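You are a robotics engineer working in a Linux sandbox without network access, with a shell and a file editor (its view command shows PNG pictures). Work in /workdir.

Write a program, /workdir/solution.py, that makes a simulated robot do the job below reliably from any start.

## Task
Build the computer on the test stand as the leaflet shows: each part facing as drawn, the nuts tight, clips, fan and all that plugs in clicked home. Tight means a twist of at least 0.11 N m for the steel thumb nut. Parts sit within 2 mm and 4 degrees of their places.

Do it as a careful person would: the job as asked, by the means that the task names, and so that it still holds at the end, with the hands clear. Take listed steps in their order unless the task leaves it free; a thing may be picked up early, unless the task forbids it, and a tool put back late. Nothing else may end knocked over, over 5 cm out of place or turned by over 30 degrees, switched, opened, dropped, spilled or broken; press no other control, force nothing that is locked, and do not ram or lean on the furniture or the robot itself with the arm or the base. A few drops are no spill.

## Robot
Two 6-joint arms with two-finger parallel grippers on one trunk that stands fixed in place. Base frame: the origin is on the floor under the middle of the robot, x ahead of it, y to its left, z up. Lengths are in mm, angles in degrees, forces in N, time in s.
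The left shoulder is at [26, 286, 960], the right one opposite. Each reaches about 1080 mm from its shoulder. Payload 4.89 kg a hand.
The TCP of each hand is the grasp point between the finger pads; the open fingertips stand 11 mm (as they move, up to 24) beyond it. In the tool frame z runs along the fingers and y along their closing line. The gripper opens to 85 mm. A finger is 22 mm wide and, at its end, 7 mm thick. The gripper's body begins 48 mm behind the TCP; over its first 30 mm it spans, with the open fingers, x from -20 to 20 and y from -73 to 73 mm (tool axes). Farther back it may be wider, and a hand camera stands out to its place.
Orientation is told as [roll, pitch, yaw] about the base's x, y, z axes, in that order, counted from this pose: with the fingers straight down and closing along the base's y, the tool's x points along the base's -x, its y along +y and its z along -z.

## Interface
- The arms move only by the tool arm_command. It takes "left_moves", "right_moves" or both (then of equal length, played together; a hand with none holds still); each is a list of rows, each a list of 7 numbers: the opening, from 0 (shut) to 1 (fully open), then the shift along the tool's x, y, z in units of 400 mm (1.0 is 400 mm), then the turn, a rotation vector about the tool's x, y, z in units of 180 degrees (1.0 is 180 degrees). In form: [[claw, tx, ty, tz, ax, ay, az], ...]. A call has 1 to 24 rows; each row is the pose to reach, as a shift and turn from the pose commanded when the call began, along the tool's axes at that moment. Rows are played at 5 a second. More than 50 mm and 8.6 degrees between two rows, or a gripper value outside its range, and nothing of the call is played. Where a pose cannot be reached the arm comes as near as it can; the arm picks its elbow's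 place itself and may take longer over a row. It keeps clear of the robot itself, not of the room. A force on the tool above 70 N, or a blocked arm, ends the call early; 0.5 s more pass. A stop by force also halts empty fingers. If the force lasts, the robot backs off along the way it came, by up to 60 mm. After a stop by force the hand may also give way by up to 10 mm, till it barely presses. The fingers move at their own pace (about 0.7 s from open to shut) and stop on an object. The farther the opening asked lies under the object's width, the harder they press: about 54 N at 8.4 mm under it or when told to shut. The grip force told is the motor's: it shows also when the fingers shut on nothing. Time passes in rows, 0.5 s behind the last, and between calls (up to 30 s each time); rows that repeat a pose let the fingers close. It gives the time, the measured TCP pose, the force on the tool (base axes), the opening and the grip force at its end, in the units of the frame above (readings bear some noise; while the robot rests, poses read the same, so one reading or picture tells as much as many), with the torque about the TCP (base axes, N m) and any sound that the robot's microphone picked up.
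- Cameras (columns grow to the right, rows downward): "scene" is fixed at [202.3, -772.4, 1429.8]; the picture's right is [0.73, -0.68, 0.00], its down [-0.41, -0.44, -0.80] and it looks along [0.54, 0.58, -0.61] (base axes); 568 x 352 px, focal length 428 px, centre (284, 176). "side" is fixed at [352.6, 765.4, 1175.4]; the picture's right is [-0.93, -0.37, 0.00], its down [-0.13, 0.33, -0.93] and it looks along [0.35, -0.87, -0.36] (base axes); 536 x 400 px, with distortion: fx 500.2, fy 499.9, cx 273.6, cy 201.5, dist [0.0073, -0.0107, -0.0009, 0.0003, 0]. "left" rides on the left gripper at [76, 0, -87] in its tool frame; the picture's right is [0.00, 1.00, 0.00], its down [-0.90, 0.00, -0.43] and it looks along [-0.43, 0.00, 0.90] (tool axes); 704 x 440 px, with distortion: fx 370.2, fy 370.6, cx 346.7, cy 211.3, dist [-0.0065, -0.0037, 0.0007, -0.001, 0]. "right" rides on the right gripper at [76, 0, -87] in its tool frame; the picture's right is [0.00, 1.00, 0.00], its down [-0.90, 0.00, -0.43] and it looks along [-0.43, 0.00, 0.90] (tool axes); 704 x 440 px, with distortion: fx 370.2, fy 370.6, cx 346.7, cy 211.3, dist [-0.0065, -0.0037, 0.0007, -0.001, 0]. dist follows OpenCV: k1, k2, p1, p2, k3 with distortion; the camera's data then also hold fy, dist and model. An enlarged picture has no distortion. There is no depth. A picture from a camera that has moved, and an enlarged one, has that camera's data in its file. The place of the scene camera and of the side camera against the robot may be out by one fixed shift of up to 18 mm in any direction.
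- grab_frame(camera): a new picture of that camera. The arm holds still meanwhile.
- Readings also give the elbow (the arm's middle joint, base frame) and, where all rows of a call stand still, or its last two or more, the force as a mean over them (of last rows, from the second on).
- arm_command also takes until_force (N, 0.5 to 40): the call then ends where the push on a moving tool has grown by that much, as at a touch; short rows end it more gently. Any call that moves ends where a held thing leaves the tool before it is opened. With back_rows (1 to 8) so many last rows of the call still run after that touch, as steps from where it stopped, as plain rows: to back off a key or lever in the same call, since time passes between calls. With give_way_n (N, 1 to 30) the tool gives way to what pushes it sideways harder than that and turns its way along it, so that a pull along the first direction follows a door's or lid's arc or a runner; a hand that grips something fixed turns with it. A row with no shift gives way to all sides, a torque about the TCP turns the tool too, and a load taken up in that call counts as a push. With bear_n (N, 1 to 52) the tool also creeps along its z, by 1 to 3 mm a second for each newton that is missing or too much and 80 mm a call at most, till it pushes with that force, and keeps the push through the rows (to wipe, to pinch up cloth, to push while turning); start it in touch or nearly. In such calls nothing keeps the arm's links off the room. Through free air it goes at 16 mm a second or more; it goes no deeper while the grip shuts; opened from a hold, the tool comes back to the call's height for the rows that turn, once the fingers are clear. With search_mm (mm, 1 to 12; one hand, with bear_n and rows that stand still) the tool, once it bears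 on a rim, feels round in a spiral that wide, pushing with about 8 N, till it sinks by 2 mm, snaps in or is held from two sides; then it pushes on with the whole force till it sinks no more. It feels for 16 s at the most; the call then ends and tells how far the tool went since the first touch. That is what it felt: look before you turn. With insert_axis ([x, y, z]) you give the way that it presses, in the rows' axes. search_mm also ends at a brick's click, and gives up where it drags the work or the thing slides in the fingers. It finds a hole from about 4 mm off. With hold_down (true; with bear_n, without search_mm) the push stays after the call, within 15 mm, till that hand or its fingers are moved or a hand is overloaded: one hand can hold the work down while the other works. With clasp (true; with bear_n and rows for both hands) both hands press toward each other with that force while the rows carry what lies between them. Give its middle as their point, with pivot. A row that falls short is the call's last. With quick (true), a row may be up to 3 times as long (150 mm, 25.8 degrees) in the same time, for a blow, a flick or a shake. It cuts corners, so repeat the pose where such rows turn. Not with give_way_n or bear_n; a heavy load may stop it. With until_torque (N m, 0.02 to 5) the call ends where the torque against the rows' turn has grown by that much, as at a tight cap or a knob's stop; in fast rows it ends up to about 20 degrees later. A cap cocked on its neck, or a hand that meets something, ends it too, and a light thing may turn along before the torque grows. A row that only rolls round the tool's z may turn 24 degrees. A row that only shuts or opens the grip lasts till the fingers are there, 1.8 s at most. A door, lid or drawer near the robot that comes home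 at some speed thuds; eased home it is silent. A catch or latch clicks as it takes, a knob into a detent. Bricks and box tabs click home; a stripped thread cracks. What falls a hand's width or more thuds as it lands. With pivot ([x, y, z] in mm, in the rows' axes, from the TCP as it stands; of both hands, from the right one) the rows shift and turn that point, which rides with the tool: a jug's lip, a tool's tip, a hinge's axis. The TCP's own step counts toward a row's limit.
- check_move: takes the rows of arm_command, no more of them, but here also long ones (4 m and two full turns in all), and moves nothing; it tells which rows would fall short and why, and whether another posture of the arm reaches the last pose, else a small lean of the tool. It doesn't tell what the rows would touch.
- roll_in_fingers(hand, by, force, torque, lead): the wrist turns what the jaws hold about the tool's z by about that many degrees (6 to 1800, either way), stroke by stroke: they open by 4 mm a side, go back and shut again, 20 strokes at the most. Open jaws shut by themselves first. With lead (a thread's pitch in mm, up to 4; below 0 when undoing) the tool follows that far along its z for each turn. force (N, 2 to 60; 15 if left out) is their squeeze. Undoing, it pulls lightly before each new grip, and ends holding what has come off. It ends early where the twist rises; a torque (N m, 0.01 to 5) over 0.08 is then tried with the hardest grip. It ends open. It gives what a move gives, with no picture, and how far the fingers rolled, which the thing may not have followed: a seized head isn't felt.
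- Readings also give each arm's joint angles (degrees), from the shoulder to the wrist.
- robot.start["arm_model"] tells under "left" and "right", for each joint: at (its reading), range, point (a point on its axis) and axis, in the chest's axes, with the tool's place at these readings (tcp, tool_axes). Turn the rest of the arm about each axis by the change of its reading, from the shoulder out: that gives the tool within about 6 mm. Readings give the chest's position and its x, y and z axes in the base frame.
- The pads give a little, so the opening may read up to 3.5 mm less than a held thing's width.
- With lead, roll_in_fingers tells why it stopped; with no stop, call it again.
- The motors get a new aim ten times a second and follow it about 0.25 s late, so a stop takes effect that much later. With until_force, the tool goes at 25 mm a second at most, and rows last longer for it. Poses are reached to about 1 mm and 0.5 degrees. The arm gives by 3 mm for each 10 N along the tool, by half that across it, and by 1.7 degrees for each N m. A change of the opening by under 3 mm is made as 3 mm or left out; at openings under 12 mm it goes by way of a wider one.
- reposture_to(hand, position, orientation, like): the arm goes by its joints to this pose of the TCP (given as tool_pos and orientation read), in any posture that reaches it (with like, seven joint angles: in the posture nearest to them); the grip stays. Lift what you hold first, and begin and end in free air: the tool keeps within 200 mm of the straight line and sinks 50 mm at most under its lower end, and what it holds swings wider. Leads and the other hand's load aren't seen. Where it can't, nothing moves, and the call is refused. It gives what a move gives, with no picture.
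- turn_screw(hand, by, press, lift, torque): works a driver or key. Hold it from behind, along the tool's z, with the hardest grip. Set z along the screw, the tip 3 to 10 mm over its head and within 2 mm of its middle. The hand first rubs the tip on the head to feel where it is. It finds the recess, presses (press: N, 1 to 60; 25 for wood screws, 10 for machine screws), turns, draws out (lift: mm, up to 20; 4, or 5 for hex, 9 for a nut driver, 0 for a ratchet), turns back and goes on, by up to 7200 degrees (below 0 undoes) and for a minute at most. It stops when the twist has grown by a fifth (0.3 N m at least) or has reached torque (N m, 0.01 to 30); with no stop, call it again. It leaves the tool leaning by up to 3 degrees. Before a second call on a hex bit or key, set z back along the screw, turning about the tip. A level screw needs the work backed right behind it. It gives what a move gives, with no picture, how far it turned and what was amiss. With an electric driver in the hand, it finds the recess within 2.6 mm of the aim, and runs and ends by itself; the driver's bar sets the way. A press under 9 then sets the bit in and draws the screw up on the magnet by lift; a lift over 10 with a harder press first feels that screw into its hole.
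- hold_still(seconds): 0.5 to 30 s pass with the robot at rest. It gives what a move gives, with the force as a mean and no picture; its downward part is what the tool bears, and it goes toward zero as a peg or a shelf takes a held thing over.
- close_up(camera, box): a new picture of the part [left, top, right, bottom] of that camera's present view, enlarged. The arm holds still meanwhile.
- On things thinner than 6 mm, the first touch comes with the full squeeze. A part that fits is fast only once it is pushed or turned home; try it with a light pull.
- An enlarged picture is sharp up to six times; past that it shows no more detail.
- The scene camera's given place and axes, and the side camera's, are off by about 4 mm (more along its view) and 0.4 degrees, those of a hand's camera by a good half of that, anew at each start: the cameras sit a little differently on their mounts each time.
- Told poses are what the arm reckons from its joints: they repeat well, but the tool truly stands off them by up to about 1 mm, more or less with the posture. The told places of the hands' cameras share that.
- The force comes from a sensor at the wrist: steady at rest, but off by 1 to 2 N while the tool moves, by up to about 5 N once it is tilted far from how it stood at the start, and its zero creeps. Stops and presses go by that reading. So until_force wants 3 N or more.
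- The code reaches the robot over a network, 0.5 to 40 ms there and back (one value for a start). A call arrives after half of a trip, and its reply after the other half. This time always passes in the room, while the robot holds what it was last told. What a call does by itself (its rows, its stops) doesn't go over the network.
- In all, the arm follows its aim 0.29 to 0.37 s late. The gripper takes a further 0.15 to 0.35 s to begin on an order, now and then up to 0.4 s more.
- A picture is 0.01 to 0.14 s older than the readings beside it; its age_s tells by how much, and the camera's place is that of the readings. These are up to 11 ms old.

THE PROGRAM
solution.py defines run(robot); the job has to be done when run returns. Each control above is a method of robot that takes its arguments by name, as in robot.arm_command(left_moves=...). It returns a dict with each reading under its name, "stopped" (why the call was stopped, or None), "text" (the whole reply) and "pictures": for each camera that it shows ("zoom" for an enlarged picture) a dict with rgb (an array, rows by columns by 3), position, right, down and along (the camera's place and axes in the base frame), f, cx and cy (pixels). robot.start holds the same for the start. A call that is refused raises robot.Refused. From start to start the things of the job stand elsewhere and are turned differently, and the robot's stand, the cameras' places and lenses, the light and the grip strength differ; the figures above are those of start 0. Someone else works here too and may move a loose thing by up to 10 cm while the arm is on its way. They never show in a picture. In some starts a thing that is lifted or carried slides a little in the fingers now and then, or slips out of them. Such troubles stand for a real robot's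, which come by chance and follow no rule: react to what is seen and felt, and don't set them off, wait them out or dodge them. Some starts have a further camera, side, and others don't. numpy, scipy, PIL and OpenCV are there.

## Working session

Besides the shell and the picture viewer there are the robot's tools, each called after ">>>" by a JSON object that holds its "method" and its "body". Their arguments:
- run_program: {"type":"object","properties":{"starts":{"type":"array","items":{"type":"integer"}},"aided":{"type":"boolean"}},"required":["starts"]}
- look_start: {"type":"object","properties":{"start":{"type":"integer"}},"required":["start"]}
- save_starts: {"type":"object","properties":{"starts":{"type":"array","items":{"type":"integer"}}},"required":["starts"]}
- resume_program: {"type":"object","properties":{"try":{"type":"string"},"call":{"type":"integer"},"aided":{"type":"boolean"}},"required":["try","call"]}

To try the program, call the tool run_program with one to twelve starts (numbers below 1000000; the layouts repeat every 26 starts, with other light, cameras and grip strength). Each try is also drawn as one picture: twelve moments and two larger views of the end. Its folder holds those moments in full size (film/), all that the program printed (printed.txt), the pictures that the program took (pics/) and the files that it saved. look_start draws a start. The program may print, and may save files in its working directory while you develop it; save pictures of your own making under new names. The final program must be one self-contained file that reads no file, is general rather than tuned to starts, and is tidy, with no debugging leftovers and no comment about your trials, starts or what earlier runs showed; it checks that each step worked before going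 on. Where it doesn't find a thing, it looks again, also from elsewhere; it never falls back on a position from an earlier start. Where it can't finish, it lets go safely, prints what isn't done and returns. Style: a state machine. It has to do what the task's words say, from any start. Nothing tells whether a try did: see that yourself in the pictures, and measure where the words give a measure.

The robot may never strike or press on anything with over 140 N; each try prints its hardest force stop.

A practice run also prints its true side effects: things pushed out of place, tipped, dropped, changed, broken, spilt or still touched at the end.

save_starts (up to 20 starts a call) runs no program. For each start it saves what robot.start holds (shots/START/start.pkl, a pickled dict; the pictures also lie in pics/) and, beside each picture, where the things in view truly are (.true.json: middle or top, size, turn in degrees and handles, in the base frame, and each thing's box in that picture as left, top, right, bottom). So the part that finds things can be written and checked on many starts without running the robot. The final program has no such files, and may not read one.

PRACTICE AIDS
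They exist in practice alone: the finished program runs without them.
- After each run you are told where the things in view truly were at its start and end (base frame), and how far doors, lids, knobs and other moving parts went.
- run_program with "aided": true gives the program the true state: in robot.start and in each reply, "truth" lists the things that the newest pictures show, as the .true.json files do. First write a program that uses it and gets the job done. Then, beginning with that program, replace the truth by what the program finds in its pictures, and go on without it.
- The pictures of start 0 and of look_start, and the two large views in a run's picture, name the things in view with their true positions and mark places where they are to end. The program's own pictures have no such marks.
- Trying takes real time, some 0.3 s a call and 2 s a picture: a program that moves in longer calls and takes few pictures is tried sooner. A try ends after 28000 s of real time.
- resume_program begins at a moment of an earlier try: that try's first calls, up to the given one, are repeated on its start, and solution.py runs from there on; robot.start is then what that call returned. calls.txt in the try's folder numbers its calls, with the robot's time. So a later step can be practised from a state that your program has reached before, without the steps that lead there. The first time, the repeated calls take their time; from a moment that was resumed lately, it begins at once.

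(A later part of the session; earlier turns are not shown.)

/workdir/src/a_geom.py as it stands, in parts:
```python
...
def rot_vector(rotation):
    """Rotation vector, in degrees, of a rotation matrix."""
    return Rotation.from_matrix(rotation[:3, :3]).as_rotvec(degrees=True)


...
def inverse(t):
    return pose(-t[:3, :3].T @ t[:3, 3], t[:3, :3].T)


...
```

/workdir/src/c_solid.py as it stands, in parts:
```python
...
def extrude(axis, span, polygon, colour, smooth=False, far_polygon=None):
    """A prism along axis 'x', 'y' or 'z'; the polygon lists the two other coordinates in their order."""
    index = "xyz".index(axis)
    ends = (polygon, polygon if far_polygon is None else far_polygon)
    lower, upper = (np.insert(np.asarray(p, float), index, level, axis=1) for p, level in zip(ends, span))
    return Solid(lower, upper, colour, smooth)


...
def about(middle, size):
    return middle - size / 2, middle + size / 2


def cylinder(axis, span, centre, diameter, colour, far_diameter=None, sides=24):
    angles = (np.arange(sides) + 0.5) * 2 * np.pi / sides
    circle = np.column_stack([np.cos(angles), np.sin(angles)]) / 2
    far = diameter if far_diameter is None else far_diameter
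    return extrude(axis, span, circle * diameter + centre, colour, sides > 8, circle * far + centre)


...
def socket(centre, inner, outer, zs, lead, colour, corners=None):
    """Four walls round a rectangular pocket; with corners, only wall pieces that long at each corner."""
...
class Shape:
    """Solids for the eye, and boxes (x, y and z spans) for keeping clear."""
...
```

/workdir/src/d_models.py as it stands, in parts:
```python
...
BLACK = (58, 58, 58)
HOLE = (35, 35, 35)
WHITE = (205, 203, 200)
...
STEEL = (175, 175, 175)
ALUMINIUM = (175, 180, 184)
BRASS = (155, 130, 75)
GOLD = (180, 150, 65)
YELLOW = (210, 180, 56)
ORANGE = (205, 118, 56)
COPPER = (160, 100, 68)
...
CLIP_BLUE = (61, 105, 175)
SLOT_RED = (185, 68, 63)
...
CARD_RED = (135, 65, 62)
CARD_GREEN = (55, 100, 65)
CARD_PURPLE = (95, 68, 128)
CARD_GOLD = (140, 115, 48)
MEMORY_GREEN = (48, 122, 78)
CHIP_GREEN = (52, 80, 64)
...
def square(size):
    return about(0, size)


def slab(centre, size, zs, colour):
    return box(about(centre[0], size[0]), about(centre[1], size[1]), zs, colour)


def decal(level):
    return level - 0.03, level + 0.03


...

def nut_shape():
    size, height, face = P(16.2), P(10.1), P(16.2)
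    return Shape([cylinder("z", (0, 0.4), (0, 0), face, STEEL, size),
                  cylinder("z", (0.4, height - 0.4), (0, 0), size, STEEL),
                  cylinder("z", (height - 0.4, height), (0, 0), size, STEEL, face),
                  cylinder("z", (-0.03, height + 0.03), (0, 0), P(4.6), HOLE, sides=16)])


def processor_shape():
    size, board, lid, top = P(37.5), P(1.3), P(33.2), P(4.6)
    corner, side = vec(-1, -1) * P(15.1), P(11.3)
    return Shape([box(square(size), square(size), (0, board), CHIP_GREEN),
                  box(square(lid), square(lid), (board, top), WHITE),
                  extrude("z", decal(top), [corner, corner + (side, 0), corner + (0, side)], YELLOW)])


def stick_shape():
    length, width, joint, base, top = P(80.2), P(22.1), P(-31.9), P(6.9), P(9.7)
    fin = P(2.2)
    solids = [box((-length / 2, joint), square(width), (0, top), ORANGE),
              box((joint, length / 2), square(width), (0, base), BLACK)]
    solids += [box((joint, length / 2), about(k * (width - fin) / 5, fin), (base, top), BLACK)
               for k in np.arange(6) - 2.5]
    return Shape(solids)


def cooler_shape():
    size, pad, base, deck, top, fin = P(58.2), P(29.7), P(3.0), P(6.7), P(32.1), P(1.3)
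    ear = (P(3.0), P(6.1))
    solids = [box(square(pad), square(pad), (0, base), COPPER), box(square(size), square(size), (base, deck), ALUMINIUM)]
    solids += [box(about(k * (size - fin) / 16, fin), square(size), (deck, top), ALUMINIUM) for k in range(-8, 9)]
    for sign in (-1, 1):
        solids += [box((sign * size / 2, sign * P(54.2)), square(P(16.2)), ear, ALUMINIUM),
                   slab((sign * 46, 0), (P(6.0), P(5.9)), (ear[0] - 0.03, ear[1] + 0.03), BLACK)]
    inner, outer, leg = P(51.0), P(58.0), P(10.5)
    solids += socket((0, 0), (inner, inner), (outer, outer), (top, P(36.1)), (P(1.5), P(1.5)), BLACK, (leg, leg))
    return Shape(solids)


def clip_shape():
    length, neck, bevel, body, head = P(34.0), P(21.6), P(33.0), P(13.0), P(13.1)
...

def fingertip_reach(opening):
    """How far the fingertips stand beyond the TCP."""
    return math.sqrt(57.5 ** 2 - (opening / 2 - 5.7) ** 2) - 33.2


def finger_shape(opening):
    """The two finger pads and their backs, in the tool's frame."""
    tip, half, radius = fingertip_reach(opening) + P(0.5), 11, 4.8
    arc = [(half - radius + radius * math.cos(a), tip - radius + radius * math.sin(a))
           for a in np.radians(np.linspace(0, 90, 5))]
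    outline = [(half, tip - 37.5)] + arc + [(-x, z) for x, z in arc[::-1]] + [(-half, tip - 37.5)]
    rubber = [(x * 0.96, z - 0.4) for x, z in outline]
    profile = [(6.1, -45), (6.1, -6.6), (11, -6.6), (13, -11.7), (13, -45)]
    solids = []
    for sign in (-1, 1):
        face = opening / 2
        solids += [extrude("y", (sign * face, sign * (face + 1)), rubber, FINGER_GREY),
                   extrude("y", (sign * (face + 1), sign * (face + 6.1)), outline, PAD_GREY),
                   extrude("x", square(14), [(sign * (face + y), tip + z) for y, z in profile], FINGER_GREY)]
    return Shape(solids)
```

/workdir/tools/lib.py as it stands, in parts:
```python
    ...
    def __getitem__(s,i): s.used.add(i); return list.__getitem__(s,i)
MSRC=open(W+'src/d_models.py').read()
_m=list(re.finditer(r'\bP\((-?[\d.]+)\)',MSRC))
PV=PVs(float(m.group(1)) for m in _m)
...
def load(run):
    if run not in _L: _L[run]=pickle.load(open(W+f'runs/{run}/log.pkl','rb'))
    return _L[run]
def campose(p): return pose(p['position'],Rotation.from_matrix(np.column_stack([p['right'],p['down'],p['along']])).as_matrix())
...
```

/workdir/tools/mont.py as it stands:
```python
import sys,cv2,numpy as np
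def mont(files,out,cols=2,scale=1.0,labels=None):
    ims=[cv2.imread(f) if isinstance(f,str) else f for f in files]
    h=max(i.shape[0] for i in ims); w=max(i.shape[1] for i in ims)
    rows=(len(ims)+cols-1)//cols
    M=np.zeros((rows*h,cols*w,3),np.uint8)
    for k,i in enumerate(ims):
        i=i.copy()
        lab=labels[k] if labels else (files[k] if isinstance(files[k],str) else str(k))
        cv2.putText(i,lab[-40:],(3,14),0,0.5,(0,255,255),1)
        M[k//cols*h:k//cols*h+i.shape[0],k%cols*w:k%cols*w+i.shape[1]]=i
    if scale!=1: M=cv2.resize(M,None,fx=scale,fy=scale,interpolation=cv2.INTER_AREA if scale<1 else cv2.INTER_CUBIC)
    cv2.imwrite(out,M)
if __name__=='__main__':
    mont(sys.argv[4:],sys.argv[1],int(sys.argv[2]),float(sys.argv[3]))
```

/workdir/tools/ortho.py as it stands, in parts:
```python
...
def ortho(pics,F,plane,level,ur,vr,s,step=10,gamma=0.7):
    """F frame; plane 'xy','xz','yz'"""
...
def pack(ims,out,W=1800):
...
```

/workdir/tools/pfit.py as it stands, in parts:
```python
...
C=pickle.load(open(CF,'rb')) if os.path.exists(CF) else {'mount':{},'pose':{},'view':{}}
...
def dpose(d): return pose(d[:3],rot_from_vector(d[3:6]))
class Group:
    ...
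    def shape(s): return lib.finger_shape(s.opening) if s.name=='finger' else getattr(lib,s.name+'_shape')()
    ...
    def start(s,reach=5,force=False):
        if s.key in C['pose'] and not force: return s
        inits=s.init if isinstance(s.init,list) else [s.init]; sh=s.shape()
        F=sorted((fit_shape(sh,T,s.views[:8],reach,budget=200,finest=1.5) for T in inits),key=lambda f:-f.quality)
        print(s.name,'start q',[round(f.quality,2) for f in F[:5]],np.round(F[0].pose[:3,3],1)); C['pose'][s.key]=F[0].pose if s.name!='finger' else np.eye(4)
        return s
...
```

View /workdir/v/a.png

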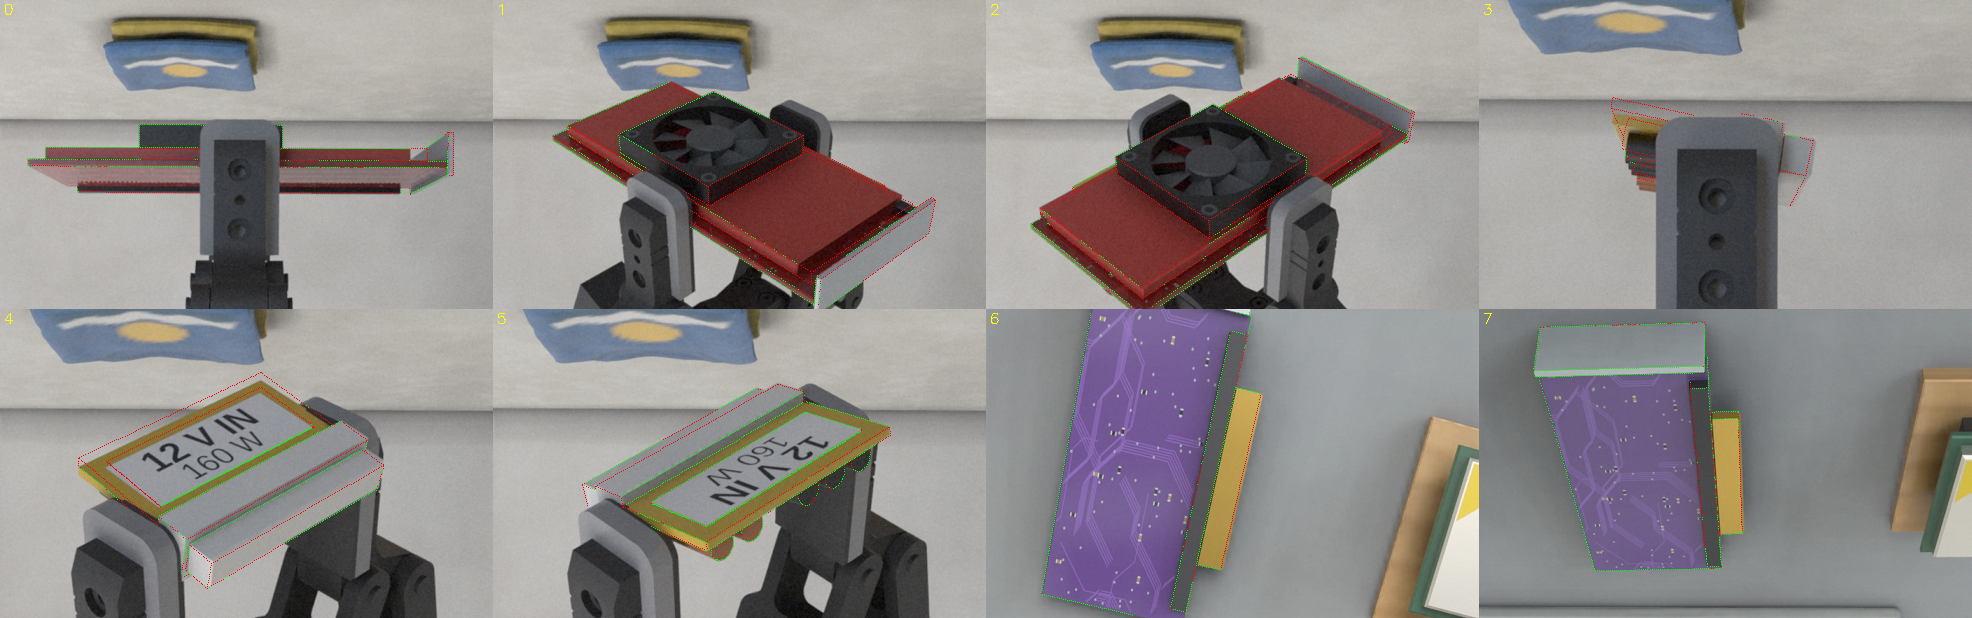

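```bash
cd /workdir; python - <<'E'
s=open('src/d_models.py').read()
a=s.index('def nut_shape'); b=s.index('def fingertip_reach')
s=s[:a]+'''def nut_shape():
    return Shape([cylinder("z", (0, 10), (0, 0), 16.15, STEEL), cylinder("z", (-0.03, 10.03), (0, 0), 4.6, HOLE, sides=16)])


def processor_shape():
    return Shape([box(square(37.5), square(37.5), (0, 1.3), CHIP_GREEN),
                  box(square(33.1), square(33.1), (1.3, 4.6), WHITE),
                  extrude("z", decal(4.6), [(-15.9, -15.9), (-3, -15.9), (-15.9, -3)], YELLOW)])


def stick_shape():
    return Shape([box((-40, -32), square(22.1), (0, 9.7), ORANGE), box((-32, 40), square(22.1), (0, 6.9), BLACK)]
                 + [box((-32, 40), about(4 * k - 10, 2.15), (6.9, 9.7), BLACK) for k in range(6)])


def cooler_shape():
    solids = [box(square(29.8), square(29.8), (0, 3), COPPER), box(square(58.1), square(58.1), (3, 6.7), ALUMINIUM)]
    solids += [box(about(3.55 * k, 1.3), square(58.1), (6.7, 32.1), ALUMINIUM) for k in range(-8, 9)]
    for sign in (-1, 1):
        solids += [box((sign * 29, sign * 54.1), square(16.15), (3, 6.1), ALUMINIUM),
                   slab((sign * 46, 0), (5.95, 5.95), (2.97, 6.13), (90, 90, 90))]
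    return Shape(solids + socket((0, 0), (50.9, 50.9), (58, 58), (32.1, 36.1), (1.5, 1.5), BLACK, (10.5, 10.5)))


def clip_shape():
    return Shape([cylinder("z", (0, 33), (0, 0), 13, CLIP_BLUE), cylinder("z", (33, 34), (0, 0), 13, CLIP_BLUE, 11),
                  cylinder("z", decal(0), (0, 0), 5.8, (14, 38, 76), sides=16)])


def fan_shape():
    return Shape([box(square(50.1), square(50.1), (0, 15), BLACK),
                  cylinder("z", (-0.03, 15.03), (0, 0), 46, (85, 85, 82)),
                  cylinder("z", decal(15.03), (0, 0), 19, WHITE)])


def memory_shape():
    return Shape([box(square(1.9), square(133.4), (0, 5.9), GOLD),
                  box(square(6.35), (-54, 66.7), (5.9, 31), MEMORY_GREEN),
                  box(square(6.35), (-66.7, -54), (5.9, 31), WHITE)])


def power_shape():
    return Shape([box(square(6.7), square(50.1), (0, 6.1), WHITE), box(square(10.6), square(52.2), (6.1, 14.1), WHITE),
                  box((-3.1, -1.1), square(52.1), (14.1, 38), CARD_GOLD),
                  box(decal(-3.1), square(44.4), (17.7, 34.1), WHITE)]
                 + [cylinder("z", (14.1, 35), (2, y), 5.9, COPPER if y < 0 else BLACK, sides=16)
                    for y in (-20, -12, 4, 12, 20)])


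def card_solids(plug, length, height, colour):
    """What the cards share: plug, board, the black strip over the plug and the bracket."""
    return [box(square(plug), square(2), (0, 5.7), GOLD),
            box(square(length), square(2), (5.7, height - 0.2), colour),
            box(square(length - 8), square(6.3), (5.7, 9.3), BLACK),
            box((-length / 2 - 1.6, -length / 2), (-9.1, 3.1), (6.1, height), ALUMINIUM)]


def network_shape():
    return Shape(card_solids(26, 70.3, 43.7, CARD_GREEN) + [box((-35.1, -15), (-8.1, -1), (17.5, 33.4), STEEL),
                                                            box((0, 14), (-2.6, -1), (19.8, 33.2), BLACK)])


def graphics_shape():
    return Shape(card_solids(80.3, 120.3, 57.6, CARD_RED) + [box((-55.2, 56), (-5.1, -1), (8, 53.2), SLOT_RED),
                                                             box((-13, 29), (-12, -5.1), (9.6, 51.6), BLACK)])


def diagnostic_shape():
    return Shape(card_solids(40.2, 70.3, 39.7, CARD_PURPLE) + [box((0, 26.1), (-5, -1), (17.7, 35.4), BLACK)])


def cell_shape():
    return Shape([box(square(10), square(2), (0, 5.7), GOLD), box(square(14.1), square(6.1), (5.7, 10.3), WHITE),
                  cylinder("y", square(4.4), (0, 19.7), 20.8, YELLOW, sides=32)])


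def beeper_shape():
    return Shape([cylinder("z", (0, 1), (0, 0), 2.7, GOLD, 5, sides=16), cylinder("z", (1, 6.1), (0, 0), 5, GOLD, sides=16),
                  cylinder("z", (6.1, 17.4), (0, 0), 12.5, BLACK)])


'''+s[b:]
import re
s=re.sub(r'\bP\((-?[\d.]+)\)',r'\1',s).replace('fingertip_reach(opening) + 0.5','fingertip_reach(opening) + P(0.5)').replace('GOLD = (180, 150, 65)','GOLD = (175, 142, 60)')
open('src/d_models.py','w').write(s)
E
cat > /tmp/o.py <<'E'
import sys; sys.path.insert(0,'/workdir/tools')
from lib import *
from ortho import ortho,pack
ims=[]
for s in range(28):
    st=pickle.load(open(f'/workdir/shots/{s}/start.pkl','rb')); p=st['pictures']['scene']
    print(s,np.round(p['position']),np.round(p['along'],2),round(p['f']),p['rgb'].shape[:2],'side' in st['pictures'],np.round(st['left_tool_pos']),np.round(st['right_tool_pos']),np.round(st['left_orientation']),np.round(st['right_orientation']))
    if s in(0,1,7,9,11,13,19,22):
        p={k:np.array(v) if isinstance(v,list) else v for k,v in p.items()}
        ims.append(ortho([p],np.eye(4),'xy',745,(300,1300),(-800,900),0.45,100))
pack(ims,'/workdir/v/a.png',1900)
E
python /tmp/o.py
```

```text
0 [ 202. -772. 1430.] [ 0.54  0.58 -0.61] 428 (352, 568) True [ 581.  149. 1007.] [ 522. -334. 1075.] [0. 0. 0.] [0. 0. 0.]
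1 [ 962.  785. 1808.] [-0.24 -0.63 -0.74] 484 (352, 568) True [ 584.  158. 1065.] [ 648. -447. 1066.] [-0.  0.  0.] [ 0. -0.  0.]
2 [ 712.  878. 1726.] [ 0.03 -0.72 -0.69] 456 (352, 568) True [ 548.  115. 1023.] [ 616. -391. 1005.] [0. 0. 0.] [0. 0. 0.]
3 [ 833.  659. 1515.] [-0.19 -0.68 -0.71] 358 (352, 568) True [ 601.  180. 1032.] [ 565. -334. 1012.] [0. 0. 0.] [0. 0. 0.]
4 [ 286. -902. 1395.] [ 0.42  0.71 -0.57] 414 (352, 568) True [ 593.  296. 1060.] [ 520. -209. 1068.] [-0.  0.  0.] [0. 0. 0.]
5 [1049.  775. 1842.] [-0.25 -0.6  -0.76] 465 (352, 568) True [ 640.  255. 1086.] [ 558. -275. 1041.] [0. 0. 0.] [0. 0. 0.]
6 [ 918. -824. 1519.] [-0.16  0.67 -0.72] 309 (352, 568) True [ 528.  188. 1101.] [ 688. -347. 1016.] [-0.  0.  0.] [ 0.  0. -0.]
7 [ 562.  547. 1590.] [ 0.22 -0.63 -0.75] 335 (352, 568) True [ 546.  125. 1087.] [ 674. -341. 1018.] [0. 0. 0.] [ 0. -0. -0.]
8 [ 315. -784. 1442.] [ 0.42  0.63 -0.65] 394 (352, 568) True [ 651.  201. 1070.] [ 599. -350. 1100.] [0. 0. 0.] [-0. -0.  0.]
9 [-235.  533. 1500.] [ 0.76  0.02 -0.65] 484 (352, 568) True [ 538.  584. 1049.] [ 559.   31. 1030.] [0. 0. 0.] [0. 0. 0.]
10 [1004.  523. 1594.] [-0.35 -0.5  -0.79] 363 (352, 568) True [ 668.  232. 1053.] [ 686. -259. 1007.] [0. 0. 0.] [0. 0. 0.]
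11 [ 955.  594. 1558.] [-0.25 -0.62 -0.74] 348 (352, 568) True [ 662.  167. 1023.] [ 630. -312. 1085.] [0. 0. 0.] [0. 0. 0.]
12 [ 481. -969. 1428.] [ 0.35  0.72 -0.59] 444 (352, 568) True [ 546.  128. 1044.] [ 651. -380. 1012.] [0. 0. 0.] [-0.  0.  0.]
13 [ 538. -829. 1492.] [ 0.29  0.67 -0.68] 390 (352, 568) True [ 594.  266. 1088.] [ 541. -306. 1080.] [0. 0. 0.] [0. 0. 0.]
14 [ 563. -775. 1493.] [ 0.25  0.67 -0.7 ] 383 (352, 568) True [ 529.  185. 1034.] [ 573. -321. 1098.] [0. 0. 0.] [0. 0. 0.]
15 [ 520.  738. 1508.] [ 0.16 -0.75 -0.64] 393 (352, 568) True [ 544.  136. 1012.] [ 544. -242. 1010.] [0. 0. 0.] [0. 0. 0.]
16 [ 617. -668. 1705.] [ 0.22  0.51 -0.83] 347 (352, 568) True [ 693.  353. 1006.] [ 534. -171. 1062.] [0. 0. 0.] [0. 0. 0.]
17 [ 421. -822. 1518.] [ 0.41  0.64 -0.65] 425 (352, 568) True [ 544.  136. 1028.] [ 618. -256. 1088.] [0. 0. 0.] [ 0.  0. -0.]
18 [ 812.  533. 1557.] [-0.04 -0.63 -0.77] 325 (352, 568) True [ 591.  146. 1000.] [ 535. -358. 1024.] [-0.  0.  0.] [ 0. -0.  0.]
19 [ 899.  551. 1571.] [-0.29 -0.6  -0.75] 368 (352, 568) True [ 583.  231. 1003.] [ 717. -356. 1017.] [0. 0. 0.] [-0. -0.  0.]
20 [ 342. -838. 1378.] [ 0.5   0.66 -0.56] 446 (352, 568) True [ 545.  131. 1096.] [ 548. -387. 1094.] [0. 0. 0.] [-0.  0.  0.]
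21 [ 459.  858. 1126.] [ 0.28 -0.91 -0.31] 484 (352, 568) True [ 680.  330. 1076.] [ 600. -244. 1105.] [0. 0. 0.] [0. 0. 0.]
22 [ 540.  652. 1473.] [ 0.3  -0.69 -0.66] 361 (352, 568) True [ 515.  220. 1080.] [ 586. -349. 1094.] [0. 0. 0.] [0. 0. 0.]
23 [ 943.  731. 1463.] [-0.29 -0.7  -0.65] 383 (352, 568) True [ 696.  276. 1017.] [ 577. -353. 1040.] [0. 0. 0.] [ 0. -0.  0.]
24 [ 280.  290. 1666.] [ 0.43 -0.37 -0.82] 342 (352, 568) True [ 614.  260. 1066.] [ 511. -232. 1041.] [0. 0. 0.] [ 0. -0.  0.]
25 [ 450.  223. 1871.] [ 0.33 -0.22 -0.92] 403 (352, 568) True [ 531.  179. 1057.] [ 614. -314. 1089.] [-0.  0.  0.] [0. 0. 0.]
26 [ 961.  495. 1666.] [-0.21 -0.52 -0.83] 351 (352, 568) True [ 526.  194. 1050.] [ 684. -359. 1052.] [0. 0. 0.] [-0. -0.  0.]
27 [ 431.  643. 1401.] [ 0.33 -0.72 -0.6 ] 374 (352, 568) True [ 552.  104. 1060.] [ 551. -332. 1056.] [0. 0. 0.] [0. 0. 0.]
```

View /workdir/v/a.png

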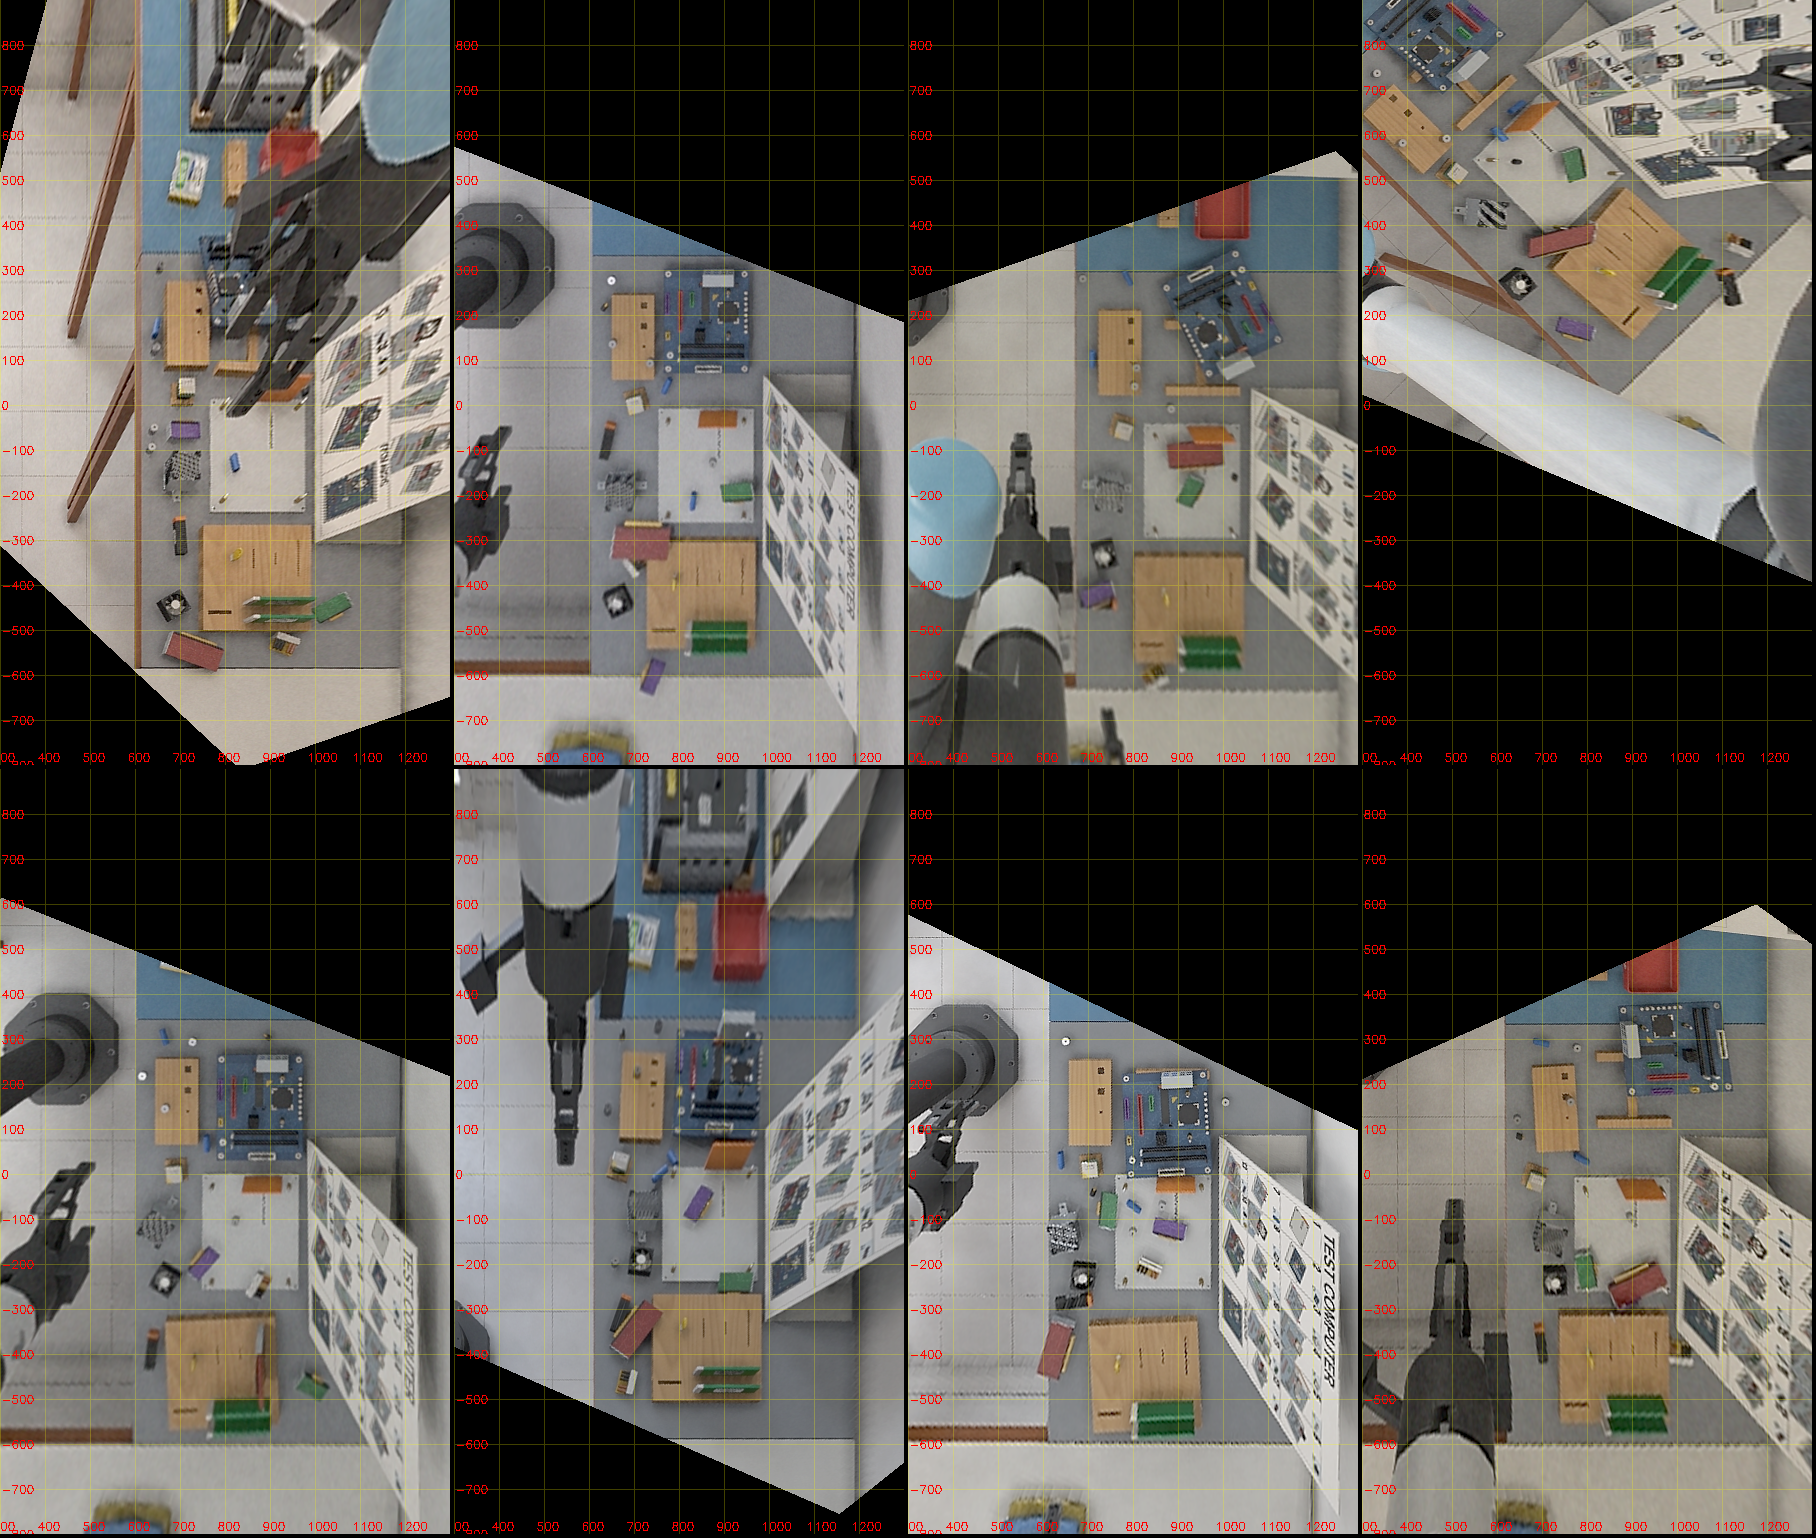

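```bash
cd /workdir; cat > /tmp/o.py <<'E'
import sys; sys.path.insert(0,'/workdir/tools')
from groups import *
from ortho import ortho,pack
l=load('010_start0')[47]; print({k:v for k,v in l['pic'].items() if k!='rgb'}); 
M=[inverse(l['tool']['right'])@campose(l['pic']) for l in load('010_start0')]
print(np.round(np.mean([m[:3,3] for m in M],0),2),np.round(np.std([m[:3,3] for m in M],0),2),np.round(np.std([rot_vector(inverse(M[0])@m) for m in M],0),3)); print(np.round(np.mean(M,0),4))
st=pickle.load(open('shots/0/start.pkl','rb')); print({k:v for k,v in st.items() if k not in('pictures','arm_model','text')}); print({k:v for k,v in st['pictures']['left'].items() if k!='rgb'})
L=load('011_start8'); ims=[]
for i,pl in((33,'yz'),(41,'yz'),(49,'yz'),(32,'xz')):
    l=L[i]; c=campose(l['pic'])@dpose(C['mount'][('011_start8','left')]); p=dict(l['pic'],position=c[:3,3],right=c[:3,0],down=c[:3,1],along=c[:3,2])
    ims.append(ortho([p],l['tool']['right'],pl,0,(-100,110 if pl=='xz' else 100),(-170,30),2.3,10))
pack(ims,'v/a.png',1950)
E
python /tmp/o.py
```

```text
{'position': array([ 536.4, -167.6,  906.7]), 'right': array([0.2515, 0.9352, 0.2491]), 'down': array([ 0.5006, -0.3459,  0.7936]), 'along': array([ 0.8283, -0.0749, -0.5551]), 'f': 1003.4, 'cx': 351.9, 'cy': 436.3, 'age_s': 0.028}
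[ 75.75   0.38 -86.31] [0.45 0.56 0.35] [0.042 0.044 0.044]
[[ 5.00000e-04 -9.02900e-01 -4.29800e-01  7.57528e+01]
 [ 1.00000e+00  3.00000e-04  5.00000e-04  3.82000e-01]
 [-3.00000e-04 -4.29800e-01  9.02900e-01 -8.63123e+01]
 [ 0.00000e+00  0.00000e+00  0.00000e+00  1.00000e+00]]
{'stopped': None, 't': 0.0, 'left_tool_pos': [581.0, 149.3, 1006.6], 'left_orientation': [0.0, 0.1, 0.0], 'left_ft_force': [0.1, 0.0, 0.2], 'left_torque': [0.0, 0.02, 0.0], 'left_opening': 85.3, 'left_grip_force': 0.1, 'left_joint angles': [14.3, 13.6, 0.0, 94.9, 108.4, 90.0, 14.2], 'left_elbow': [155.1, 389.0, 1373.1], 'right_tool_pos': [522.3, -333.8, 1075.4], 'right_orientation': [0.0, 0.0, 0.0], 'right_ft_force': [-0.2, 0.1, 0.1], 'right_torque': [-0.01, -0.02, 0.0], 'right_opening': 85.3, 'right_grip_force': 0.1, 'right_joint angles': [-6.0, -4.8, 0.0, 104.5, 99.7, 90.0, -6.0], 'right_elbow': [25.1, -409.1, 1383.9], 'chest position': [0.0, 0.1, 959.9], 'chest axes': [[1.0, 0.0, 0.0], [0.0, 1.0, 0.0], [0.0, 0.0, 1.0]]}
{'position': array([ 505.5,  148.8, 1093. ]), 'right': array([-4.e-04,  1.e+00,  2.e-04]), 'down': array([9.035e-01, 3.000e-04, 4.285e-01]), 'along': array([ 4.285e-01,  3.000e-04, -9.035e-01]), 'f': 370.2, 'cx': 346.7, 'cy': 211.3, 'fy': 370.6, 'dist': array([-0.0065, -0.0037,  0.0007, -0.001 ,  0.    ]), 'model': 'radial', 'age_s': 0.03}
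```

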